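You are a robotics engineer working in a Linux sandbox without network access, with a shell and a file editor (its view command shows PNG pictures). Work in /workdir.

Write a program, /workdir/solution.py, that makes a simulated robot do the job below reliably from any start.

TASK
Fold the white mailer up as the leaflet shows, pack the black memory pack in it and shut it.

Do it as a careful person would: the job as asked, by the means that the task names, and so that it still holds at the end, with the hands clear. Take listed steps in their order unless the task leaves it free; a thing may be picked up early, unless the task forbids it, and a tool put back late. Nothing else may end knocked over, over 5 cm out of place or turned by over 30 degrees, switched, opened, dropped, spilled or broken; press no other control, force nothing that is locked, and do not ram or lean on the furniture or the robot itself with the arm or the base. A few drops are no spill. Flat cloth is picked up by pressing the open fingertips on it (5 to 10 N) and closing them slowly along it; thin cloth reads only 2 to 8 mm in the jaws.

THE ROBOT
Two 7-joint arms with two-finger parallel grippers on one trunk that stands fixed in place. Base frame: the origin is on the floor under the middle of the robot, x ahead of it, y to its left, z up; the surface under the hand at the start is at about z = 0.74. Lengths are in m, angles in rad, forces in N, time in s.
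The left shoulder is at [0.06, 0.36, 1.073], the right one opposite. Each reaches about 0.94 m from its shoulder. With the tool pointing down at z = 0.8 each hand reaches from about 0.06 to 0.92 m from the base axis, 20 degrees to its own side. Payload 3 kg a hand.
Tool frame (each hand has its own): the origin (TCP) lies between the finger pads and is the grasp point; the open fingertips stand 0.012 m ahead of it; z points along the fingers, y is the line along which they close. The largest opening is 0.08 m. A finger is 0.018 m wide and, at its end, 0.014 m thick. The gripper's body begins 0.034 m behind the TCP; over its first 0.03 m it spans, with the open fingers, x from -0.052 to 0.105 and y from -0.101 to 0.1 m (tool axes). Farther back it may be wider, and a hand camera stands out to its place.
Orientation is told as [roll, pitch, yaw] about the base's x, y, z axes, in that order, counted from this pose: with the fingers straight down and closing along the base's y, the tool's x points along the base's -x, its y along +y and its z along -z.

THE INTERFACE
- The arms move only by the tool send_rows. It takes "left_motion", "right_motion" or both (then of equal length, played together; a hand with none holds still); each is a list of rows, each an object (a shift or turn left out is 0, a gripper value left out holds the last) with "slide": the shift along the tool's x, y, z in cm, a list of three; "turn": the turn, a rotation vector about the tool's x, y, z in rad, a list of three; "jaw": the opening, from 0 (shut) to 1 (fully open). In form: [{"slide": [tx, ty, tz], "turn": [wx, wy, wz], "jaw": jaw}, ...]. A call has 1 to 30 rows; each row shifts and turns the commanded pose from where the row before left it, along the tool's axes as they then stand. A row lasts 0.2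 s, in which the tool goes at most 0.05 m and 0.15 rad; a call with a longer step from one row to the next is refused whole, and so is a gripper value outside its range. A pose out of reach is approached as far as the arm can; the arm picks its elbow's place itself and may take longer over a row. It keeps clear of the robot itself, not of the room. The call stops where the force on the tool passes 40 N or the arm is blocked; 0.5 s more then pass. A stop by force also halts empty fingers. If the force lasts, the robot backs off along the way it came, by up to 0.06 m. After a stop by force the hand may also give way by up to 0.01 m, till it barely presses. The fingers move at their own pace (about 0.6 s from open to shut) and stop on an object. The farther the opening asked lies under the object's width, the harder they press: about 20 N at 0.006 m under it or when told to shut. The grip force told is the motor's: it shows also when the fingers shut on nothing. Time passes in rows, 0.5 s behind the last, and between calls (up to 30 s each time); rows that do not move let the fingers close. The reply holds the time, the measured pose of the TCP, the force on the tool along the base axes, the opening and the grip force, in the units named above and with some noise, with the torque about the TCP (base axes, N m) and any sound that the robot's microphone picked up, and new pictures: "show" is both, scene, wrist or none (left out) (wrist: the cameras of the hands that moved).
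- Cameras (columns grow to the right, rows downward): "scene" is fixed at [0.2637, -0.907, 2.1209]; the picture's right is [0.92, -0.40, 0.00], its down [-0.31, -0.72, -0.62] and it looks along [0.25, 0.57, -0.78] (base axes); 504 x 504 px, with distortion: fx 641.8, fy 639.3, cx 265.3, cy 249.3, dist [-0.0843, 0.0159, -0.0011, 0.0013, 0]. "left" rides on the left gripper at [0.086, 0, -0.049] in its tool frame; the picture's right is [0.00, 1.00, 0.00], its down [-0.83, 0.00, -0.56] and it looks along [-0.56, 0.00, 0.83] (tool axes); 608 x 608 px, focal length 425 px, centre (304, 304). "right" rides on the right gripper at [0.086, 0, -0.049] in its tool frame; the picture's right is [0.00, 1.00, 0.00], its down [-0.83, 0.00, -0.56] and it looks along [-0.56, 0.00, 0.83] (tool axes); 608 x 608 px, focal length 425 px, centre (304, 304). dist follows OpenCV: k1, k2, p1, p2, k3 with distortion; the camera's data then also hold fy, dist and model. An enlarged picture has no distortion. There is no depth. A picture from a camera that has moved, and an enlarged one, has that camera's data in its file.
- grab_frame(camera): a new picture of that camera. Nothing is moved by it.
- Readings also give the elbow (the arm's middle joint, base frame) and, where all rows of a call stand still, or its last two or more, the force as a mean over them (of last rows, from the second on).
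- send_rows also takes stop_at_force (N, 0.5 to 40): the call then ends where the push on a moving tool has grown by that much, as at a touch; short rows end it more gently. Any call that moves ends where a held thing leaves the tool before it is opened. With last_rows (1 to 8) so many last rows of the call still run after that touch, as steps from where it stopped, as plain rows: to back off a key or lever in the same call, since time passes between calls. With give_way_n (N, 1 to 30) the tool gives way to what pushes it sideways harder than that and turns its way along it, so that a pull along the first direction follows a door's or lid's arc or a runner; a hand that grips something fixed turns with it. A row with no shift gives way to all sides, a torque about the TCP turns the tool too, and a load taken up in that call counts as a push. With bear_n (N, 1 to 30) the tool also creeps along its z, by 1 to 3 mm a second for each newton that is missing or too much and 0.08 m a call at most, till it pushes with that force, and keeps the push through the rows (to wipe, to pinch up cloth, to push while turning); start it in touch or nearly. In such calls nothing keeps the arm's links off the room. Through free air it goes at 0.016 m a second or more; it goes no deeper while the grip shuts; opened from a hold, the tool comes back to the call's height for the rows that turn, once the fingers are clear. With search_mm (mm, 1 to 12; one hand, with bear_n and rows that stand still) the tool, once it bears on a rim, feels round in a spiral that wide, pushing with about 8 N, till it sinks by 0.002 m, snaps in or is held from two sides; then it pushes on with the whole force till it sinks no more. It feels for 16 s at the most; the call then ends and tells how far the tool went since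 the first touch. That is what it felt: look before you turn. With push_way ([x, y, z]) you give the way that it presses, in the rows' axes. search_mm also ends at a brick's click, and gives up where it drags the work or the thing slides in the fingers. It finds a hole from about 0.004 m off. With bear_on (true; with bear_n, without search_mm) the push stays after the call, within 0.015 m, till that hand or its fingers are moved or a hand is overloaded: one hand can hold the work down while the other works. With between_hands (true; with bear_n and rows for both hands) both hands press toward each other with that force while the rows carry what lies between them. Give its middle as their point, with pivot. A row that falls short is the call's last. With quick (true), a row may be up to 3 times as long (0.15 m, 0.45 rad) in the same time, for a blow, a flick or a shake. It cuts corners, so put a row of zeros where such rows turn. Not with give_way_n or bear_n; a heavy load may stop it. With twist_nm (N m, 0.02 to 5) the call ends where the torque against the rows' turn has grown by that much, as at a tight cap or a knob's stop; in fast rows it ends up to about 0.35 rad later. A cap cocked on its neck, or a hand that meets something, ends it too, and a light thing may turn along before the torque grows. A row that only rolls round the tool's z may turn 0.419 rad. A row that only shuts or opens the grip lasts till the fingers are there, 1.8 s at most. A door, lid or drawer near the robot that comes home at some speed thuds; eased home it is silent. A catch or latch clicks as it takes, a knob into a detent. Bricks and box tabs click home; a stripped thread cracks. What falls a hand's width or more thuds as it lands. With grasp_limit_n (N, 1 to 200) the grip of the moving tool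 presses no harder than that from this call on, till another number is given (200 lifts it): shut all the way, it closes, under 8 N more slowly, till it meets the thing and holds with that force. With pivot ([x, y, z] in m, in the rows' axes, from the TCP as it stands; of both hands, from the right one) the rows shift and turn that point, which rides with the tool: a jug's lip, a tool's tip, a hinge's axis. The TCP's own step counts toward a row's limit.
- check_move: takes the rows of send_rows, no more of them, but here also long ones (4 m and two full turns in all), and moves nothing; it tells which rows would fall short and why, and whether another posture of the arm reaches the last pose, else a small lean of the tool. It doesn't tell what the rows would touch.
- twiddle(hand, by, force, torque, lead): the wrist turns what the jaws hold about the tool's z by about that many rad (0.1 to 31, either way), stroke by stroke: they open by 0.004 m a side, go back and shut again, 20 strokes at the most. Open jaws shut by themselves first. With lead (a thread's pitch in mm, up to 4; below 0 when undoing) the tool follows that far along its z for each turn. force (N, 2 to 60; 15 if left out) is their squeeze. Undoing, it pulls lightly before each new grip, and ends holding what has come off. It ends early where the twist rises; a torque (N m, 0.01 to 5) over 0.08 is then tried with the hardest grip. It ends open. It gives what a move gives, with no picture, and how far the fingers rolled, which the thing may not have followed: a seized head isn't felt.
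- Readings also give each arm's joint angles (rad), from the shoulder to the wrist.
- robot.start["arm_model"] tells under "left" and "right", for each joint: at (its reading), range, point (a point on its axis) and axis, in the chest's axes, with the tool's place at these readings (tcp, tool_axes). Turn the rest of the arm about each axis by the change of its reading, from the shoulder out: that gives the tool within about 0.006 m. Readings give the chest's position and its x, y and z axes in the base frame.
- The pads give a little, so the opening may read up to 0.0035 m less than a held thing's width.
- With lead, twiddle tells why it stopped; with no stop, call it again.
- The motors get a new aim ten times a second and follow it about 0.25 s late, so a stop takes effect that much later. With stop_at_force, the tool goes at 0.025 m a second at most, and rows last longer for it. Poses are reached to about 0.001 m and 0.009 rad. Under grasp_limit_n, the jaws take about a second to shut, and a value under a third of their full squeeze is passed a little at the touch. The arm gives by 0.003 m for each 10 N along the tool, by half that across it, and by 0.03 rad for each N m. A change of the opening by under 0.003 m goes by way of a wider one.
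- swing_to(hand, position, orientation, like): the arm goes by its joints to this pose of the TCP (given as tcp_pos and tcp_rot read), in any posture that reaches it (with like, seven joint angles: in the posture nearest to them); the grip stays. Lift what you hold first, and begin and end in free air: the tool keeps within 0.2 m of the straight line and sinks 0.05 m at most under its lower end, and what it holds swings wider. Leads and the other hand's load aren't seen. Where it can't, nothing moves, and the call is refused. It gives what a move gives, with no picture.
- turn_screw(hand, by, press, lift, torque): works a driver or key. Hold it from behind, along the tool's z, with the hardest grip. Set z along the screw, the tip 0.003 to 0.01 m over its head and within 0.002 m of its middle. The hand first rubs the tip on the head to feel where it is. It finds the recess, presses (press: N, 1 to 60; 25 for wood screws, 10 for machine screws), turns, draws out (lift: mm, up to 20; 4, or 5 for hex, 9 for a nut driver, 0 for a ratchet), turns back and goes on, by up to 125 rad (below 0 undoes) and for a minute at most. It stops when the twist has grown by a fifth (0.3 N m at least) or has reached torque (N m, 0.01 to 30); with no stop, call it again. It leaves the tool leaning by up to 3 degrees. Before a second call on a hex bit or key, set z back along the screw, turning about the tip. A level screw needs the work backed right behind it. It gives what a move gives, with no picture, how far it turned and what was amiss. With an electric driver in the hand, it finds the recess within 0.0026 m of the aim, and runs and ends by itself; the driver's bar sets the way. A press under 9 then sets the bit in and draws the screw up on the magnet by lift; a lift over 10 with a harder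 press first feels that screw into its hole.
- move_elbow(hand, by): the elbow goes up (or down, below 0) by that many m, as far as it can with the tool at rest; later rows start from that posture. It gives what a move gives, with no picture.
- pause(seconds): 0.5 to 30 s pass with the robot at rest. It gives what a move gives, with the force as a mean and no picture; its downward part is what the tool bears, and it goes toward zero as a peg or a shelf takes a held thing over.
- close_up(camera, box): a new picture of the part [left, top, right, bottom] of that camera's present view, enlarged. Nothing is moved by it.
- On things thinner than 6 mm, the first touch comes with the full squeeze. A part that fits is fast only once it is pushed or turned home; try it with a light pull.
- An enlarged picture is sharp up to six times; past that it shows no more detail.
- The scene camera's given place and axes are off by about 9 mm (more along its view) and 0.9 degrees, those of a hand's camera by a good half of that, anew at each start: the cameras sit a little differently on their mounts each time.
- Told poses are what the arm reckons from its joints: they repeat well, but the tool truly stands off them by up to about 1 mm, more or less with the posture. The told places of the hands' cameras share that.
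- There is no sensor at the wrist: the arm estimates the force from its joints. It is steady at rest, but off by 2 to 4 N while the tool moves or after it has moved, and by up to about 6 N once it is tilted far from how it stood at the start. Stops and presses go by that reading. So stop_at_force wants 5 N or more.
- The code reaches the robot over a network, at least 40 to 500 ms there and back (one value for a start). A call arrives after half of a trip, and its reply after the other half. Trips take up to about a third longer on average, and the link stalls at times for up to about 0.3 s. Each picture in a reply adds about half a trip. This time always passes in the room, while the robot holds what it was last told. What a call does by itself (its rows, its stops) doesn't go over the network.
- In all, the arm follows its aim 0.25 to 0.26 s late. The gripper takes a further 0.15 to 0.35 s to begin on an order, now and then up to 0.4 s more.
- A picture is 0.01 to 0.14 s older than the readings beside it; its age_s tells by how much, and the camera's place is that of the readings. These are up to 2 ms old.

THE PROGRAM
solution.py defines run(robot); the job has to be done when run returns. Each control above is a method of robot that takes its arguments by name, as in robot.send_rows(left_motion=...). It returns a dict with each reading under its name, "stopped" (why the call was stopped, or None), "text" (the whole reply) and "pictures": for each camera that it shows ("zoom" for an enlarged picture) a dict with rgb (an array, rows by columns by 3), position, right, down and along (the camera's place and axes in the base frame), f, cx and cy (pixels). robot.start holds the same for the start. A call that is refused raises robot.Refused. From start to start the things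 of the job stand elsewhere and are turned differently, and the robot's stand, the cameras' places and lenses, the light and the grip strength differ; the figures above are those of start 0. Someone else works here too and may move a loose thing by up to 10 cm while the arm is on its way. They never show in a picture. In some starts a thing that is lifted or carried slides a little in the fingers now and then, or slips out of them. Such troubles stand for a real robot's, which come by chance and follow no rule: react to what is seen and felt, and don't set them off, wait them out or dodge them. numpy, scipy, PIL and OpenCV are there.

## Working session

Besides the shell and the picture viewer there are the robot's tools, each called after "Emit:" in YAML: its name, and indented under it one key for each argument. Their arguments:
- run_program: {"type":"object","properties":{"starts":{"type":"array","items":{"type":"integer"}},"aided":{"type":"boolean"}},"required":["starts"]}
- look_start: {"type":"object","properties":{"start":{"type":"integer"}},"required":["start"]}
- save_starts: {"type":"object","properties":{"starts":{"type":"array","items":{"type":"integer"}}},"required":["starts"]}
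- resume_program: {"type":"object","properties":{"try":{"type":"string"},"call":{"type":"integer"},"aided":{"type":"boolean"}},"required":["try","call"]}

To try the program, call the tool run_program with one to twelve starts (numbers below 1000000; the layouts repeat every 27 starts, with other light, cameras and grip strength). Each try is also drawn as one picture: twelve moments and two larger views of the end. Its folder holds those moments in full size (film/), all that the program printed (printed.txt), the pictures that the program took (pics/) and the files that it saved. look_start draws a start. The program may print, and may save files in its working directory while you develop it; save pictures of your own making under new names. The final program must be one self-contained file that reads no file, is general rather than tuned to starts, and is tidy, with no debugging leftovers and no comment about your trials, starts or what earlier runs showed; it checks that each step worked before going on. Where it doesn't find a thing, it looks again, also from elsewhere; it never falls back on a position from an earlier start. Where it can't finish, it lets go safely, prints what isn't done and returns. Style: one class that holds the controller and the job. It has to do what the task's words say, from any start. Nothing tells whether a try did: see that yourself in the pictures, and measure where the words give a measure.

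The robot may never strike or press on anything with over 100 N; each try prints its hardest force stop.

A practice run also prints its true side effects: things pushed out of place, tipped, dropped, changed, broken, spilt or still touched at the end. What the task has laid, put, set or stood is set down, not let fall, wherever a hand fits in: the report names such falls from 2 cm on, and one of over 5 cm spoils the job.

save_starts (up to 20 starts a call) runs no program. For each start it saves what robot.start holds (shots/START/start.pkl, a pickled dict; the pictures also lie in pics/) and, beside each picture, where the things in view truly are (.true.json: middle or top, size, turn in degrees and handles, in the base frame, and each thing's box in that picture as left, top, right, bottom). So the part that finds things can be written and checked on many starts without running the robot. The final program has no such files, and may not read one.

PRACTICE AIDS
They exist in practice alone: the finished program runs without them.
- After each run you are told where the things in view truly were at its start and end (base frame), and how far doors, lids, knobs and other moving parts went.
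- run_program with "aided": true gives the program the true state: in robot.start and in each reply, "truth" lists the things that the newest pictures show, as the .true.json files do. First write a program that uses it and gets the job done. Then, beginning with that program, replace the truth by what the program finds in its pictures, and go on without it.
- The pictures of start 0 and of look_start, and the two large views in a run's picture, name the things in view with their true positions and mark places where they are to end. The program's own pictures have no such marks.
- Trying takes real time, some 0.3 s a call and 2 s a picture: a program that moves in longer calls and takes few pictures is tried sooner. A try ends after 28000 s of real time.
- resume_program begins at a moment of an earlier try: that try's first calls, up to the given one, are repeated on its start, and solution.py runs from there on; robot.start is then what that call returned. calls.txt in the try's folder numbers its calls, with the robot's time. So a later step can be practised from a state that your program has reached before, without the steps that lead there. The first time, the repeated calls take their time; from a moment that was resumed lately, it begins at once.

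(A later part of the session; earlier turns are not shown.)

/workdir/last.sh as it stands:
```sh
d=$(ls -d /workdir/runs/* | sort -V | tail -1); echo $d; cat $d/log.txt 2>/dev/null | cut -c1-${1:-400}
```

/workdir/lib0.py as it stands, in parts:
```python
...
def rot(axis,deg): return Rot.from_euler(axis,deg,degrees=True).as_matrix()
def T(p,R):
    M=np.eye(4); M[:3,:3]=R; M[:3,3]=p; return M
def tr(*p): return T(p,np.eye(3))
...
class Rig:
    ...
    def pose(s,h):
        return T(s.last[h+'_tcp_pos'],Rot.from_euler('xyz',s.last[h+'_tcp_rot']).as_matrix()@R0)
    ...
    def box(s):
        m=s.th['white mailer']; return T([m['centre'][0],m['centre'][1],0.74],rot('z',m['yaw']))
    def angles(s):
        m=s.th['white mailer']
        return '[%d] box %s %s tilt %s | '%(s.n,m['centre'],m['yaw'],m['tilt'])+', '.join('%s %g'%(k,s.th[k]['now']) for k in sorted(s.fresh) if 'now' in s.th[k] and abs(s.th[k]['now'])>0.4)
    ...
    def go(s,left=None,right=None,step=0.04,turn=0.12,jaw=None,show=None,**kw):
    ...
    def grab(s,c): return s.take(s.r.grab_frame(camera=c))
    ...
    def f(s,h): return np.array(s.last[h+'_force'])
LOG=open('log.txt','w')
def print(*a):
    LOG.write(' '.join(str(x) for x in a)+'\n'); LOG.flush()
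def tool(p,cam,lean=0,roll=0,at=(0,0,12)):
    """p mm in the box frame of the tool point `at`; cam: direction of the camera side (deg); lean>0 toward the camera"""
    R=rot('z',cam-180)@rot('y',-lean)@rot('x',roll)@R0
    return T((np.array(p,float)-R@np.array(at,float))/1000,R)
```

Emit:
run_program:
  starts: [26]
  aided: true

```text
start 26: the program ran to its end; ended at 20 s after 9 calls; force stops 0; side effects: mailer is still touched; picture: runs/014_start26/film.png
truly, at the start (base frame, m): white mailer middle [0.594, -0.12, 0.741], turned -178.0 degrees; black memory pack middle [0.563, 0.139, 0.753], turned 50.0 degrees; white mailer inside top [0.594, -0.124, 0.743], turned -178.0 degrees; microswitch middle [0.545, 0.227, 0.745], turned -97.0 degrees; white mailer right back ear middle [0.482, -0.206, 0.741], turned to 0.0 degrees (shut 90.0, open 0.0); microswitch middle [0.596, 0.227, 0.745], turned -93.0 degrees; white mailer right lid wing middle [0.499, -0.289, 0.741], turned to 0.0 degrees (shut 90.0, open 0.0); microswitch middle [0.544, 0.296, 0.745], turned -86.0 degrees; white mailer back wall middle [0.597, -0.203, 0.741], turned to -0.0 degrees (shut 90.0, open 0.0); white mailer lid middle [0.6, -0.284, 0.741], turned to -0.0 degrees (shut 90.0, open 0.0); white mailer right outer wall middle [0.474, -0.124, 0.741], turned to -0.0 degrees (shut 90.0, open 0.0); microswitch middle [0.596, 0.296, 0.745], turned -81.0 degrees; steel stick middle [0.663, 0.286, 0.784], turned -90.0 degrees; white mailer right wall top middle [0.444, -0.126, 0.741], turned to -0.0 degrees (shut 90.0, open 0.0); white dust washer middle [0.663, 0.212, 0.746], turned 90.0 degrees; white mailer right inner wall middle [0.415, -0.127, 0.741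], turned to -0.0 degrees (shut 90.0, open 0.0)
truly, at the end (base frame, m): white mailer middle [0.595, -0.122, 0.741], turned -178.0 degrees; black memory pack middle [0.563, 0.139, 0.753], turned 50.0 degrees; white mailer inside top [0.595, -0.126, 0.743], turned -178.0 degrees; white mailer front wall middle [0.592, -0.039, 0.742], turned to 0.0 degrees (shut 90.0, open 0.0); white mailer back wall middle [0.599, -0.205, 0.742], turned to 0.1 degrees (shut 90.0, open 0.0); white mailer right outer wall middle [0.475, -0.126, 0.742], turned to 0.1 degrees (shut 90.0, open 0.0); white mailer right front ear middle [0.477, -0.044, 0.742], turned to 0.0 degrees (shut 90.0, open 0.0); white mailer right back ear middle [0.484, -0.208, 0.742], turned to 0.0 degrees (shut 90.0, open 0.0); white mailer right wall top middle [0.445, -0.128, 0.742], turned to -0.0 degrees (shut 90.0, open 0.0); white mailer right inner wall middle [0.416, -0.129, 0.742], turned to -0.0 degrees (shut 90.0, open 0.0); white mailer lid middle [0.602, -0.286, 0.742], turned to -0.0 degrees (shut 90.0, open 0.0); white mailer left front ear middle [0.707, -0.035, 0.742], turned to 0.0 degrees (shut 90.0, open 0.0); white mailer left outer wall middle [0.715, -0.117, 0.741], turned to 0.0 degrees (shut 90.0, open 0.0); white mailer right lid wing middle [0.501, -0.291, 0.742], turned to 0.0 degrees (shut 90.0, open 0.0); white mailer left back ear middle [0.713, -0.199, 0.742], turned to 0.0 degrees (shut 90.0, open 0.0); white mailer left wall top middle [0.745, -0.116, 0.742], turned to -0.0 degrees (shut 90.0, open 0.0)
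truly, parts that move: white mailer right back ear turns from 90 (shut) to 0 (open) degrees: 0 at the start, 0 to 0 on the way, 0 at the end; white mailer right lid wing turns from 90 (shut) to 0 (open) degrees: 0 at the start, 0 to 0 on the way, 0 at the end; white mailer back wall turns from 90 (shut) to 0 (open) degrees: -0 at the start, -0 to 0.1 on the way, 0.1 at the end; white mailer lid turns from 90 (shut) to 0 (open) degrees: -0 at the start, -0 to -0 on the way, -0 at the end; white mailer right outer wall turns from 90 (shut) to 0 (open) degrees: -0 at the start, -0 to 0.1 on the way, 0.1 at the end; white mailer right wall top turns from 90 (shut) to 0 (open) degrees: -0 at the start, -0 to -0 on the way, -0 at the end; white mailer right inner wall turns from 90 (shut) to 0 (open) degrees: -0 at the start, -0 to -0 on the way, -0 at the end; white mailer front wall turns from 90 (shut) to 0 (open) degrees: 0 at the start, 0 to 12.5 on the way, 0 at the end
```

```bash
cd /workdir; ./last.sh | grep -v "off by 0.00"
```

```text
/workdir/runs/014_start26
free [-112.2    0.4] [-0.7  1.2  0.8] [-8.6 -1.1 24.6] [5] box [0.594, -0.12, 0.741] -178.0 tilt 0 | 
touch [-108.1    0.5] [-0.9 12.8  2.1] [-6.2 -2.8 21.3] [6] box [0.595, -0.121, 0.741] -178.0 tilt 0 | 
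arc 8 [-107.4    6.2] [ 1.4  9.8 -0.8] [-7.2 -2.7 21.9] [7] box [0.595, -0.121, 0.741] -178.0 tilt 0 | front wall 6.1
arc 16 [-106.6   13. ] [ 0.7 12.  -2.4] [-7.  -2.6 22.2] [8] box [0.595, -0.121, 0.741] -178.0 tilt 0 | front wall 12.5
arc 24 [-98.7  21.7] [0.1 2.4 0.4] [-6.7 -2.2 21.6] [9] box [0.595, -0.122, 0.741] -178.0 tilt 0 | 
```

```bash
cd /workdir
cat > e7.py <<'E'
def run(robot):
    g=Rig(robot)
    up=lambda M,h: tr(0,0,h)@M
    B=g.box()
    H=B@tool([-20,0,3],180,25,at=(8.7,0,12))
    W=lambda u,z,lean=0: B@tool([u,0,z],0,lean,at=(-8.7,0,12))
    g.go(left=up(H,0.04),right=up(W(215,0),0.04),jaw=0)
    g.go(left=up(H,0.004)); g.go(left=up(H,-0.007),step=0.002)
    loc=lambda: ((np.linalg.inv(B)@g.pose('right')@[-0.0087,0,0.012,1])[:3]*1000).round(1)
    st=lambda s: print(s,loc(),g.f('right'),g.f('left'),g.angles())
    g.go(right=[W(212,8),W(210,1)],step=0.01); g.go(right=W(208,0.3),step=0.001); st('free')
    inter=3.5
    g.go(right=W(205-inter,0.0),step=0.001); st('touch')
    arc=lambda t,l=0: W(93.2+(111.8-inter-0.1*t)*np.cos(np.radians(t)),(111.8-0.1*t)*np.sin(np.radians(t)),l)
    for a in (6,12,18,24,30,36,42):
        g.go(right=[arc(t) for t in np.arange(a-4.5,a+.1,1.5)],left=g.cmd['left'],show='wrist'); st('arc %d'%a)
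    p=loc()
    g.go(right=W(215,p[2]),left=g.cmd['left'],step=0.01,show='wrist'); st('back')
    robot.pause(seconds=10); g.go(right=g.cmd['right'],left=g.cmd['left'],show='both'); st('10 s')
E
cat lib0.py e7.py > solution.py
```

```text
(no output)
```

Emit:
run_program:
  starts: [4]
  aided: true

```text
start 4: the program ran to its end; ended at 37 s after 16 calls; force stops 0; side effects: mailer is still touched; picture: runs/015_start4/film.png
truly, at the start (base frame, m): white mailer middle [0.509, -0.034, 0.741], turned -86.0 degrees; black memory pack middle [0.559, 0.238, 0.753], turned 174.0 degrees; white mailer inside top [0.513, -0.034, 0.743], turned -86.0 degrees; steel stick middle [0.563, 0.436, 0.784], turned -90.0 degrees; white dust washer middle [0.563, 0.362, 0.746], turned 90.0 degrees; red ball knob middle [0.639, 0.43, 0.758], turned 90.0 degrees; white mailer right outer wall middle [0.516, -0.154, 0.741], turned to -0.0 degrees (shut 90.0, open 0.0); pink stick holder middle [0.563, 0.436, 0.747], turned -90.0 degrees; microswitch middle [0.496, 0.378, 0.745], turned -93.0 degrees; white mailer right wall top middle [0.518, -0.184, 0.741], turned to 0.0 degrees (shut 90.0, open 0.0); white mailer right back ear middle [0.598, -0.143, 0.741], turned to 0.0 degrees (shut 90.0, open 0.0); white mailer right inner wall middle [0.52, -0.213, 0.741], turned to 0.0 degrees (shut 90.0, open 0.0); white mailer right front ear middle [0.435, -0.154, 0.741], turned to -0.0 degrees (shut 90.0, open 0.0); microswitch middle [0.496, 0.446, 0.745], turned -81.0 degrees; white mailer back wall middle [0.592, -0.029, 0.741], turned to -0.0 degrees (shut 90.0, open 0.0); white mailer front wall middle [0.426, -0.039, 0.741], turned to 0.0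 degrees (shut 90.0, open 0.0)
truly, at the end (base frame, m): white mailer middle [0.509, -0.034, 0.741], turned -86.0 degrees; white mailer inside top [0.513, -0.034, 0.743], turned -86.0 degrees; white mailer back wall middle [0.592, -0.029, 0.741], turned to 0.0 degrees (shut 90.0, open 0.0); white mailer front wall middle [0.427, -0.039, 0.742], turned to 0.0 degrees (shut 90.0, open 0.0); white mailer right inner wall middle [0.521, -0.213, 0.742], turned to -0.8 degrees (shut 90.0, open 0.0); white mailer left outer wall middle [0.502, 0.086, 0.741], turned to 0.0 degrees (shut 90.0, open 0.0); white mailer right wall top middle [0.519, -0.184, 0.742], turned to -0.8 degrees (shut 90.0, open 0.0); white mailer right outer wall middle [0.517, -0.154, 0.742], turned to 0.8 degrees (shut 90.0, open 0.0); white mailer right back ear middle [0.598, -0.143, 0.742], turned to 0.0 degrees (shut 90.0, open 0.0); white mailer right front ear middle [0.435, -0.154, 0.742], turned to 0.0 degrees (shut 90.0, open 0.0); white mailer lid middle [0.674, -0.024, 0.742], turned to -0.0 degrees (shut 90.0, open 0.0); white mailer left lid wing middle [0.668, 0.077, 0.741], turned to 0.0 degrees (shut 90.0, open 0.0); white mailer right lid wing middle [0.681, -0.125, 0.742], turned to -0.0 degrees (shut 90.0, open 0.0); white mailer tuck flap middle [0.751, -0.019, 0.742], turned to 0.0 degrees (shut 90.0, open 0.0); yellow polishing cloth middle [0.642, -0.496, 0.761], its own corners [[0.549, -0.455, 0.747], [0.567, -0.527, 0.753], [0.707, -0.494, 0.741], [0.631, -0.384, 0.741]], 23% lying open; grey cloth tray middle [0.39, -0.492, 0.753], turned -90.0 degrees
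truly, parts that move: white mailer right outer wall turns from 90 (shut) to 0 (open) degrees: -0 at the start, -0 to 10.3 on the way, 0.8 at the end; white mailer right wall top turns from 90 (shut) to 0 (open) degrees: 0 at the start, -0.8 to 13.8 on the way, -0.8 at the end; white mailer right back ear turns from 90 (shut) to 0 (open) degrees: 0 at the start, 0 to 0 on the way, 0 at the end; white mailer right inner wall turns from 90 (shut) to 0 (open) degrees: 0 at the start, -0.8 to 13 on the way, -0.8 at the end; white mailer right front ear turns from 90 (shut) to 0 (open) degrees: -0 at the start, -0 to -0 on the way, 0 at the end; white mailer back wall turns from 90 (shut) to 0 (open) degrees: -0 at the start, -0 to -0 on the way, 0 at the end; white mailer front wall turns from 90 (shut) to 0 (open) degrees: 0 at the start, 0 to 0 on the way, 0 at the end; white mailer left outer wall turns from 90 (shut) to 0 (open) degrees: -0 at the start, -0 to -0 on the way, 0 at the end
```

```bash
cd /workdir; ./last.sh | grep -v "off by 0.00"
```

```text
/workdir/runs/015_start4
free [208.6   0.3   0.3] [ 3.2 -2.1 -0.9] [-5.8  2.2 15.4] [5] box [0.509, -0.034, 0.741] -86.0 tilt 0 | 
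touch [204.4  -0.5   0.3] [ 3.5 -6.9 -1.3] [-6.8  2.3 15.5] [6] box [0.509, -0.034, 0.741] -86.0 tilt 0 | 
arc 6 [203.7  -0.1  11.5] [ 2.2 -9.1 -1. ] [-6.2  4.  15.2] [7] box [0.509, -0.034, 0.741] -86.0 tilt 0 | right inner wall 2.6, right outer wall 3.1, right wall top 3
arc 12 [200.5  -0.2  23.9] [ 2.3 -8.4  0.3] [-5.7  4.3 16.2] [8] box [0.509, -0.034, 0.741] -86.0 tilt 0 | right inner wall 9.2, right outer wall 3.1, right wall top 9.6
arc 18 [197.2  -0.2  34.6] [ 2.8 -6.8 -0.6] [-5.4  3.3 15.4] [9] box [0.509, -0.034, 0.741] -86.0 tilt 0 | right inner wall 11.4, right outer wall 6.5, right wall top 12.1
arc 24 [192.1  -0.6  45. ] [ 4.3 -5.5 -0.2] [-7.   4.3 15.9] [10] box [0.509, -0.034, 0.741] -86.0 tilt 0 | right inner wall 13, right outer wall 10.3, right wall top 13.8
arc 30 [184.9  -0.9  54.8] [ 3.7 -3.2 -0.5] [-5.3  3.8 15.3] [11] box [0.509, -0.034, 0.741] -86.0 tilt 0 | right inner wall -0.8, right outer wall 0.8, right wall top -0.8
arc 36 [178.2  -0.5  63.4] [ 1.5 -2.8 -2.5] [-5.4  3.6 16.2] [12] box [0.509, -0.034, 0.741] -86.0 tilt 0 | right inner wall -0.8, right outer wall 0.8, right wall top -0.8
arc 42 [170.5  -0.1  72.1] [-0.1 -1.8 -1.1] [-4.8  3.4 16.1] [13] box [0.509, -0.034, 0.741] -86.0 tilt 0 | right inner wall -0.8, right outer wall 0.8, right wall top -0.8
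back [215.6  -0.5  71.7] [ 3.1 -0.5 -0.5] [-4.1  4.1 16. ] [14] box [0.509, -0.034, 0.741] -86.0 tilt 0 | right inner wall -0.8, right outer wall 0.8, right wall top -0.8
10 s [215.4  -0.4  71.8] [ 1.2 -3.  -0.5] [-4.2  3.2 15.6] [15] box [0.509, -0.034, 0.741] -86.0 tilt 0 | right inner wall -0.8, right outer wall 0.8, right wall top -0.8
```

```bash
cd /workdir
cat > e8.py <<'E'
def tips(a,b,lean,gapmm):
    """hand pose (box frame, mm) whose -x tip corners lie at a (tool -y finger) and toward b (tool +y finger)"""
    a=np.array(a,float); b=np.array(b,float); y=(b-a)/np.linalg.norm(b-a)
    z=np.array([0,0,-1.]); z-=y*(z@y); z/=np.linalg.norm(z); x=np.cross(y,z)
    R=np.c_[x,y,z]@rot('y',-lean)
    return T(((a+b)/2-R@[-8.7,0,12.1])/1000,R)
def run(robot):
    g=Rig(robot)
    up=lambda M,h: tr(0,0,h)@M
    B=g.box()
    H=B@tool([0,20,3],90,25,at=(8.7,0,12))
    # left hand: camera toward -v, tool y = -u ; finger A at u=+28 (tool -y), finger B at u=-28
    W=lambda va,za,vb,zb,lean=0: B@tips([28,va,za],[-28,vb,zb],lean,44)
    print(W(-120,0,-120,0)[:3,:3],(B@tool([0,0,0],-90,20))[:3,:3],W(-120,0,-120,0,20)[:3,:3])
    g.go(right=up(H,0.04),left=up(W(-120,0,-120,0),0.04),jaw={'left':0.55,'right':1})
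    g.go(right=up(H,0.004)); g.go(right=up(H,-0.008),step=0.002)
    loc=lambda: [((np.linalg.inv(B)@g.pose('left')@[-0.0087,s*0.028,0.012,1])[1:3]*1000).round(1) for s in(-1,1)]
    st=lambda s: print(s,*loc(),g.f('left'),g.f('right'),g.angles())
    g.go(left=[W(-116,8,-120,8),W(-114,1,-120,1.5)],step=0.01); g.go(left=W(-112,0.3,-120,1),step=0.001); st('free')
    g.go(left=W(-103.5,0,-111.5,1),step=0.001); st('touch')
    g.go(left=[W(-103.5+0.1*z,z,-112+0.1*z,1.2+z*0.1) for z in np.arange(1.5,10.6,1.5)],show='wrist'); st('lift')
    g.go(left=[W(-102.5-k*0.2,10.5,-111+k*1.5,2.2) for k in range(1,7)],show='wrist'); st('swap')
    arc=lambda t,l,below,inter: (lambda v,z:W(v,z-below,v,z-below,l))(-56.5-53*np.cos(np.radians(t))+inter+below*np.tan(np.radians(l)),53*np.sin(np.radians(t)))
    g.go(left=arc(20,0,10,6),step=0.002,turn=0.03,show='wrist'); st('20')
    g.go(left=arc(30,10,15,5),step=0.002,turn=0.03,show='wrist'); st('30')
    g.go(left=arc(45,20,20,2),step=0.003,show='wrist'); st('45')
    if g.th['front wall']['now']<10: return
    g.go(left=W(-115,15,-115,15,20),step=0.005,show='wrist'); st('back')
    g.go(left=[W(-90,15,-90,15,20),W(-75,25,-75,25,20)],step=0.005,show='wrist'); st('d')
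    g.go(left=W(-110,20,-110,20,20),step=0.005,show='wrist'); st('back')
    g.go(left=[W(-75,25,-75,25,20),W(-58,35,-58,35,20)],step=0.005,show='wrist'); st('e')
    g.go(left=W(-110,35,-110,35,20),step=0.005,show='wrist'); st('back')
    robot.pause(seconds=10); g.grab('left'); st('10 s')
E
cat lib0.py e8.py > solution.py; python3 - <<'E'
exec(open('/workdir/solution.py').read().replace("open('log.txt','w')","__import__('sys').stdout"))
print(tips([28,-120,0],[-28,-120,0],20,44), tool([0,-120,0],-90,20,at=(-8.7,0,12.1)))
E
```

```text
[[ 0.     -1.      0.      0.    ]
 [-0.9397  0.      0.342  -0.1323]
 [-0.342   0.     -0.9397  0.0084]
 [ 0.      0.      0.      1.    ]] [[ 0.     -1.     -0.      0.    ]
 [-0.9397 -0.      0.342  -0.1323]
 [-0.342   0.     -0.9397  0.0084]
 [ 0.      0.      0.      1.    ]]
```

Emit:
run_program:
  starts: [26]
  aided: true

```text
start 26: the program ran to its end; ended at 53 s after 18 calls; force stops 0; side effects: mailer is still touched; picture: runs/016_start26/film.png
truly, at the start (base frame, m): white mailer middle [0.594, -0.12, 0.741], turned -178.0 degrees; black memory pack middle [0.563, 0.139, 0.753], turned 50.0 degrees; white mailer inside top [0.594, -0.124, 0.743], turned -178.0 degrees; microswitch middle [0.545, 0.227, 0.745], turned -97.0 degrees; white mailer right back ear middle [0.482, -0.206, 0.741], turned to 0.0 degrees (shut 90.0, open 0.0); microswitch middle [0.596, 0.227, 0.745], turned -93.0 degrees; white mailer right lid wing middle [0.499, -0.289, 0.741], turned to 0.0 degrees (shut 90.0, open 0.0); microswitch middle [0.544, 0.296, 0.745], turned -86.0 degrees; white mailer back wall middle [0.597, -0.203, 0.741], turned to -0.0 degrees (shut 90.0, open 0.0); white mailer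 lid middle [0.6, -0.284, 0.741], turned to -0.0 degrees (shut 90.0, open 0.0); white mailer right outer wall middle [0.474, -0.124, 0.741], turned to -0.0 degrees (shut 90.0, open 0.0); microswitch middle [0.596, 0.296, 0.745], turned -81.0 degrees; steel stick middle [0.663, 0.286, 0.784], turned -90.0 degrees; white mailer right wall top middle [0.444, -0.126, 0.741], turned to -0.0 degrees (shut 90.0, open 0.0); white dust washer middle [0.663, 0.212, 0.746], turned 90.0 degrees; white mailer right inner wall middle [0.415, -0.127, 0.741], turned to -0.0 degrees (shut 90.0, open 0.0)
truly, at the end (base frame, m): white mailer middle [0.596, -0.125, 0.741], turned -178.0 degrees; black memory pack middle [0.563, 0.139, 0.753], turned 50.0 degrees; white mailer inside top [0.596, -0.129, 0.743], turned -178.0 degrees; white mailer front wall middle [0.593, -0.043, 0.745], turned to 8.0 degrees (shut 90.0, open 0.0); white mailer back wall middle [0.599, -0.208, 0.742], turned to 0.1 degrees (shut 90.0, open 0.0); white mailer left outer wall middle [0.716, -0.121, 0.742], turned to 0.2 degrees (shut 90.0, open 0.0); white mailer right outer wall middle [0.476, -0.13, 0.742], turned to 0.4 degrees (shut 90.0, open 0.0); white mailer right front ear middle [0.479, -0.048, 0.745], turned to 0.0 degrees (shut 90.0, open 0.0); white mailer left front ear middle [0.708, -0.039, 0.745], turned to 0.0 degrees (shut 90.0, open 0.0); white mailer left back ear middle [0.714, -0.202, 0.742], turned to 0.0 degrees (shut 90.0, open 0.0); white mailer right back ear middle [0.485, -0.211, 0.742], turned to 0.2 degrees (shut 90.0, open 0.0); white mailer lid middle [0.602, -0.289, 0.742], turned to -0.1 degrees (shut 90.0, open 0.0); white mailer left wall top middle [0.746, -0.119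, 0.742], turned to -0.0 degrees (shut 90.0, open 0.0); white mailer right wall top middle [0.446, -0.131, 0.742], turned to -0.0 degrees (shut 90.0, open 0.0); white mailer left inner wall middle [0.775, -0.118, 0.742], turned to -0.0 degrees (shut 90.0, open 0.0); white mailer right inner wall middle [0.417, -0.132, 0.742], turned to -0.0 degrees (shut 90.0, open 0.0)
truly, parts that move: white mailer right back ear turns from 90 (shut) to 0 (open) degrees: 0 at the start, 0 to 0.3 on the way, 0.2 at the end; white mailer right lid wing turns from 90 (shut) to 0 (open) degrees: 0 at the start, 0 to 0 on the way, -0 at the end; white mailer back wall turns from 90 (shut) to 0 (open) degrees: -0 at the start, -0 to 0.1 on the way, 0.1 at the end; white mailer lid turns from 90 (shut) to 0 (open) degrees: -0 at the start, -0.1 to -0 on the way, -0.1 at the end; white mailer right outer wall turns from 90 (shut) to 0 (open) degrees: -0 at the start, -0 to 0.4 on the way, 0.4 at the end; white mailer right wall top turns from 90 (shut) to 0 (open) degrees: -0 at the start, -0 to -0 on the way, -0 at the end; white mailer right inner wall turns from 90 (shut) to 0 (open) degrees: -0 at the start, -0 to -0 on the way, -0 at the end; white mailer front wall turns from 90 (shut) to 0 (open) degrees: 0 at the start, 0 to 25.2 on the way, 8 at the end
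```

```bash
cd /workdir; ./last.sh | grep -v "off by 0.00" | tail -n +8
```

```text
 [-0.342   0.     -0.9397]]
free [-112.6    0.5] [-120.5    1.1] [0.  1.2 0.7] [-7.9 -1.5 21.8] [5] box [0.594, -0.12, 0.741] -178.0 tilt 0 | 
touch [-108.6    0.7] [-116.2    1.4] [-1.9 10.9  3.3] [-6.1 -1.6 18.5] [6] box [0.595, -0.12, 0.741] -178.0 tilt 0 | 
lift [-107.1    9.4] [-115.3    1.5] [-2.  11.2 -0.4] [-6.3 -3.  19.3] [7] box [0.595, -0.121, 0.741] -178.0 tilt 0 | front wall 10.6
swap [-108.6    9.8] [-107.8    1.5] [-3.2 10.2  2.4] [-6.3 -3.2 19.1] [8] box [0.595, -0.121, 0.741] -178.0 tilt 0 | front wall 10.1
20 [-107.     5.6] [-107.2    5.1] [ 1.3 11.8 -1.4] [-6.1 -3.2 18.2] [9] box [0.595, -0.122, 0.741] -178.0 tilt 0 | front wall 11.6
30 [-102.8    9.7] [-103.1    9.6] [-1.8 16.8  0.3] [-5.8 -6.3 16.8] [10] box [0.596, -0.124, 0.741] -178.0 tilt 0 | front wall 16.3
   [11] left off by 0.0104 0.009
45 [-94.8  17.6] [-94.9  17.6] [-1.2 20.   3.1] [ -4.9 -10.6  18.2] [11] box [0.597, -0.128, 0.741] -178.0 tilt 0 | front wall 25.2
back [-116.2   14.7] [-116.4   14.6] [-1.  -1.1 -0.8] [-3.1 -7.7 16.3] [12] box [0.596, -0.126, 0.741] -178.0 tilt 0 | front wall 8.6
d [-76.  25.] [-76.2  24.9] [ 0.1  1.7 -1.2] [-2.5 -6.7 16.4] [13] box [0.596, -0.126, 0.741] -178.0 tilt 0 | front wall 8
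back [-110.9   20.1] [-111.   20.] [-0.7  0.8 -1.4] [-2.6 -7.3 15.8] [14] box [0.596, -0.126, 0.741] -178.0 tilt 0 | front wall 8
e [-58.6  34.9] [-58.8  34.6] [-1.3  1.3  0.5] [-1.5 -7.3 16. ] [15] box [0.596, -0.126, 0.741] -178.0 tilt 0 | front wall 8
back [-110.5   35.1] [-110.6   35. ] [-0.2  0.   0.5] [-0.8 -6.8 16.2] [16] box [0.596, -0.125, 0.741] -178.0 tilt 0 | front wall 8
10 s [-110.5   35.1] [-110.6   35. ] [-0.2  0.   0.5] [-0.8 -6.8 16.2] [17] box [0.596, -0.125, 0.741] -178.0 tilt 0 | front wall 8
```

```bash
cd /workdir && ls && cat lib0.py && cat e8.py
```

```text
e1.py
e2.py
e3.py
e4.py
e5.py
e6.py
e7.py
e8.py
last.sh
lib0.py
mont.py
pics
rect.py
runs
shots
solution.py
start0
v
import numpy as np, pickle, time
from scipy.spatial.transform import Rotation as Rot
R0=np.diag([-1.,1.,-1.])
np.set_printoptions(precision=4,suppress=True,linewidth=200)
def rot(axis,deg): return Rot.from_euler(axis,deg,degrees=True).as_matrix()
def T(p,R):
    M=np.eye(4); M[:3,:3]=R; M[:3,3]=p; return M
def tr(*p): return T(p,np.eye(3))
def rt(axis,deg): return T([0,0,0],rot(axis,deg))
def interp(A,B,s):
    w=Rot.from_matrix(A[:3,:3].T@B[:3,:3]).as_rotvec()
    return T(A[:3,3]+(B[:3,3]-A[:3,3])*s, A[:3,:3]@Rot.from_rotvec(w*s).as_matrix())
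def gap(A,B):
    return np.linalg.norm(A[:3,3]-B[:3,3]), Rot.from_matrix(A[:3,:3].T@B[:3,:3]).magnitude()
class Rig:
    def __init__(s,robot):
        s.r=robot; s.last=dict(robot.start); s.cmd={h:s.pose(h) for h in('left','right')}; s.th={}; s.n=0; s.take(robot.start); s.n=0
    def pose(s,h):
        return T(s.last[h+'_tcp_pos'],Rot.from_euler('xyz',s.last[h+'_tcp_rot']).as_matrix()@R0)
    def take(s,r):
        s.n+=1
        s.last.update({k:v for k,v in r.items() if k!='pictures'}); s.pics=r.get('pictures',{})
        t=r.get('truth')
        if t:
            s.fresh=set()
            for x in (t['things'] if isinstance(t,dict) else t): s.th[x['name'].replace('white mailer ','')]=x; s.fresh.add(x['name'].replace('white mailer ',''))
        for l in r.get('text','').split('\n'):
            if any(w in l.lower() for w in('sound','click','thud','heard','short')): print('   [%d] '%s.n+l[:300])
        return r
    def box(s):
        m=s.th['white mailer']; return T([m['centre'][0],m['centre'][1],0.74],rot('z',m['yaw']))
    def angles(s):
        m=s.th['white mailer']
        return '[%d] box %s %s tilt %s | '%(s.n,m['centre'],m['yaw'],m['tilt'])+', '.join('%s %g'%(k,s.th[k]['now']) for k in sorted(s.fresh) if 'now' in s.th[k] and abs(s.th[k]['now'])>0.4)
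    def rows(s,h,poses,jaws=None):
        out=[]; A=s.cmd[h]
        for i,B in enumerate(poses):
            D=np.linalg.inv(A)@B
            row={'slide':[float(x) for x in D[:3,3]*100],'turn':[float(x) for x in Rot.from_matrix(D[:3,:3]).as_rotvec()]}
            if jaws is not None and jaws[i] is not None: row['jaw']=float(jaws[i])
            out.append(row); A=B
        return out
    def go(s,left=None,right=None,step=0.04,turn=0.12,jaw=None,show=None,**kw):
        w={h:(p if isinstance(p,list) else [p]) for h,p in(('left',left),('right',right)) if p is not None}
        N=max(len(p) for p in w.values())
        for h in w: w[h]=w[h]+[w[h][-1]]*(N-len(w[h]))
        path={h:[] for h in w}; prev={h:s.cmd[h] for h in w}
        for i in range(N):
            n=max(1,max(int(np.ceil(max(gap(prev[h],w[h][i])[0]/step,gap(prev[h],w[h][i])[1]/turn)-1e-6)) for h in w))
            for h in w:
                path[h]+=[interp(prev[h],w[h][i],(k+1)/n) for k in range(n)]; prev[h]=w[h][i]
        n=len(next(iter(path.values())))
        for a in range(0,n,30):
            args={}
            for h in w:
                P=path[h][a:a+30]; j=jaw.get(h) if isinstance(jaw,dict) else jaw
                args[h+'_motion']=s.rows(h,P,[j]*len(P))
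            if show and a+30>=n: args['show']=show
            r=s.take(s.r.send_rows(**args,**kw))
            for h in w: s.cmd[h]=path[h][min(a+30,n)-1]
            if r['stopped'] or 'bear_n' in kw:
                if r['stopped']: print('   [%d] stopped:'%s.n,r['stopped'])
                for h in w: s.cmd[h]=s.pose(h)
                break
        for h in w:
            d,a=gap(s.cmd[h],s.pose(h))
            if d>0.004 or a>0.04: print('   [%d] %s off by %.4f %.3f'%(s.n,h,d,a))
        return r
    def grab(s,c): return s.take(s.r.grab_frame(camera=c))
    def zoom(s,c,b): return s.take(s.r.close_up(camera=c,box=[int(x) for x in b]))
    def jaw(s,h,j,n=4): return s.go(**{h:[s.cmd[h]]*n},jaw=j)
    def f(s,h): return np.array(s.last[h+'_force'])
LOG=open('log.txt','w')
def print(*a):
    LOG.write(' '.join(str(x) for x in a)+'\n'); LOG.flush()
def tool(p,cam,lean=0,roll=0,at=(0,0,12)):
    """p mm in the box frame of the tool point `at`; cam: direction of the camera side (deg); lean>0 toward the camera"""
    R=rot('z',cam-180)@rot('y',-lean)@rot('x',roll)@R0
    return T((np.array(p,float)-R@np.array(at,float))/1000,R)
def tips(a,b,lean,gapmm):
    """hand pose (box frame, mm) whose -x tip corners lie at a (tool -y finger) and toward b (tool +y finger)"""
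    a=np.array(a,float); b=np.array(b,float); y=(b-a)/np.linalg.norm(b-a)
    z=np.array([0,0,-1.]); z-=y*(z@y); z/=np.linalg.norm(z); x=np.cross(y,z)
    R=np.c_[x,y,z]@rot('y',-lean)
    return T(((a+b)/2-R@[-8.7,0,12.1])/1000,R)
def run(robot):
    g=Rig(robot)
    up=lambda M,h: tr(0,0,h)@M
    B=g.box()
    H=B@tool([0,20,3],90,25,at=(8.7,0,12))
    # left hand: camera toward -v, tool y = -u ; finger A at u=+28 (tool -y), finger B at u=-28
    W=lambda va,za,vb,zb,lean=0: B@tips([28,va,za],[-28,vb,zb],lean,44)
    print(W(-120,0,-120,0)[:3,:3],(B@tool([0,0,0],-90,20))[:3,:3],W(-120,0,-120,0,20)[:3,:3])
    g.go(right=up(H,0.04),left=up(W(-120,0,-120,0),0.04),jaw={'left':0.55,'right':1})
    g.go(right=up(H,0.004)); g.go(right=up(H,-0.008),step=0.002)
    loc=lambda: [((np.linalg.inv(B)@g.pose('left')@[-0.0087,s*0.028,0.012,1])[1:3]*1000).round(1) for s in(-1,1)]
    st=lambda s: print(s,*loc(),g.f('left'),g.f('right'),g.angles())
    g.go(left=[W(-116,8,-120,8),W(-114,1,-120,1.5)],step=0.01); g.go(left=W(-112,0.3,-120,1),step=0.001); st('free')
    g.go(left=W(-103.5,0,-111.5,1),step=0.001); st('touch')
    g.go(left=[W(-103.5+0.1*z,z,-112+0.1*z,1.2+z*0.1) for z in np.arange(1.5,10.6,1.5)],show='wrist'); st('lift')
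    g.go(left=[W(-102.5-k*0.2,10.5,-111+k*1.5,2.2) for k in range(1,7)],show='wrist'); st('swap')
    arc=lambda t,l,below,inter: (lambda v,z:W(v,z-below,v,z-below,l))(-56.5-53*np.cos(np.radians(t))+inter+below*np.tan(np.radians(l)),53*np.sin(np.radians(t)))
    g.go(left=arc(20,0,10,6),step=0.002,turn=0.03,show='wrist'); st('20')
    g.go(left=arc(30,10,15,5),step=0.002,turn=0.03,show='wrist'); st('30')
    g.go(left=arc(45,20,20,2),step=0.003,show='wrist'); st('45')
    if g.th['front wall']['now']<10: return
    g.go(left=W(-115,15,-115,15,20),step=0.005,show='wrist'); st('back')
    g.go(left=[W(-90,15,-90,15,20),W(-75,25,-75,25,20)],step=0.005,show='wrist'); st('d')
    g.go(left=W(-110,20,-110,20,20),step=0.005,show='wrist'); st('back')
    g.go(left=[W(-75,25,-75,25,20),W(-58,35,-58,35,20)],step=0.005,show='wrist'); st('e')
    g.go(left=W(-110,35,-110,35,20),step=0.005,show='wrist'); st('back')
    robot.pause(seconds=10); g.grab('left'); st('10 s')
```

View /workdir/start0/pics/000_scene.png

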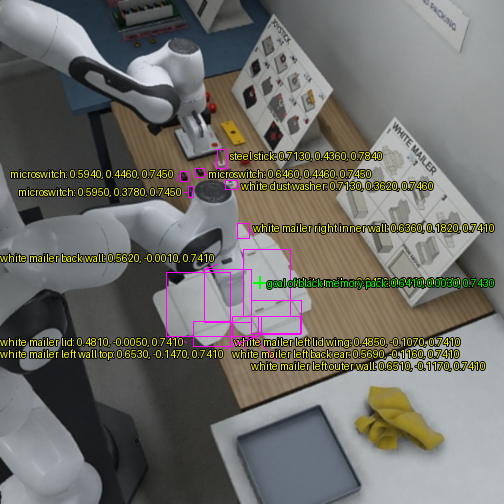

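```bash
cd /workdir && ls -t v | head -50; ls runs; cat shots/4/pics/*scene*.true.json 2>/dev/null | head -c 6000; ls shots/4 shots/4/pics
```

```text
a.png
b.png
scenes2.png
scenes1.png
scenes0.png
003_start25
004_start4
005_start4
006_start26
007_start26
008_start26
009_start4
010_start4
011_start26
012_start4
013_start26
014_start26
015_start4
016_start26
{"time_s": 0.0, "things": [{"name": "white mailer", "centre": [0.509, -0.034, 0.741], "size": [0.186, 0.113, 0.003], "yaw": -86.0, "tilt": 0, "foot_top_z": [0.74, 0.743], "box": [231, 274, 304, 345]}, {"name": "black memory pack", "centre": [0.559, 0.238, 0.753], "size": [0.088, 0.052, 0.026], "yaw": 174.0, "tilt": 0, "foot_top_z": [0.74, 0.766]}, {"name": "white mailer inside", "top": [0.513, -0.034, 0.743], "size": [0.142, 0.086], "yaw": -86.0}, {"name": "steel stick", "centre": [0.563, 0.436, 0.784], "size": [0.02, 0.02, 0.076], "yaw": -90.0, "tilt": 0, "foot_top_z": [0.746, 0.822], "box": [213, 165, 221, 185]}, {"name": "white dust washer", "centre": [0.563, 0.362, 0.746], "size": [0.038, 0.038, 0.012], "yaw": 90.0, "tilt": 0, "foot_top_z": [0.74, 0.752]}, {"name": "red ball knob", "centre": [0.639, 0.43, 0.758], "size": [0.035, 0.033, 0.036], "yaw": 90.0, "tilt": 0, "foot_top_z": [0.74, 0.776], "box": [235, 169, 247, 181]}, {"name": "white mailer right outer wall", "centre": [0.516, -0.154, 0.741], "moves": "turns", "axis": [-1.0, -0.06, 0.0], "pivot": [0.515, -0.127, 0.741], "now": -0.0, "shut_open": [90.0, 0.0], "box": [265, 326, 316, 362]}, {"name": "pink stick holder", "centre": [0.563, 0.436, 0.747], "size": [0.044, 0.044, 0.014], "yaw": -90.0, "tilt": 0, "foot_top_z": [0.74, 0.754], "box": [207, 175, 226, 189]}, {"name": "microswitch", "centre": [0.496, 0.378, 0.745], "size": [0.035, 0.019, 0.01], "yaw":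 -93.0, "tilt": 0, "foot_top_z": [0.74, 0.75]}, {"name": "white mailer right wall top", "centre": [0.518, -0.184, 0.741], "moves": "turns", "axis": [-1.0, -0.06, 0.0], "pivot": [0.518, -0.18, 0.741], "now": 0.0, "shut_open": [90.0, 0.0], "box": [277, 343, 316, 363]}, {"name": "white mailer right back ear", "centre": [0.598, -0.143, 0.741], "handles": [[0.595, -0.163, 0.741]], "moves": "turns", "axis": [-1.0, -0.06, 0.0], "pivot": [0.598, -0.119, 0.741], "now": 0.0, "shut_open": [90.0, 0.0], "box": [305, 317, 327, 340]}, {"name": "white mailer right inner wall", "centre": [0.52, -0.213, 0.741], "handles": [[0.521, -0.231, 0.741]], "moves": "turns", "axis": [-1.0, -0.06, 0.0], "pivot": [0.519, -0.187, 0.741], "now": 0.0, "shut_open": [90.0, 0.0], "box": [278, 345, 326, 379]}, {"name": "white mailer right front ear", "centre": [0.435, -0.154, 0.741], "handles": [[0.44, -0.173, 0.741]], "moves": "turns", "axis": [-1.0, -0.06, 0.0], "pivot": [0.431, -0.129, 0.741], "now": -0.0, "shut_open": [90.0, 0.0], "box": [246, 344, 273, 366]}, {"name": "microswitch", "centre": [0.496, 0.446, 0.745], "size": [0.035, 0.019, 0.01], "yaw": -81.0, "tilt": 0, "foot_top_z": [0.74, 0.75], "box": [191, 184, 201, 193]}, {"name": "white mailer back wall", "centre": [0.592, -0.029, 0.741], "moves": "turns", "axis": [0.06, -1.0, 0.0], "pivot": [0.565, -0.031, 0.741], "now": -0.0, "shut_open": [90.0, 0.0], "box": [270, 267, 322, 325]}, {"name": "white mailer front wall", "centre": [0.426, -0.039, 0.741], "moves": "turns", "axis": [-0.06, 1.0, 0.0], "pivot": [0.452, -0.038, 0.741], "now": 0.0, "shut_open": [90.0, 0.0], "box": [213, 291, 264, 353]}]}shots/4:
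pics
start.pkl

shots/4/pics:
000_left.json
000_left.png
000_left.true.json
000_right.json
000_right.png
000_right.true.json
000_scene.json
000_scene.png
000_scene.true.json
```

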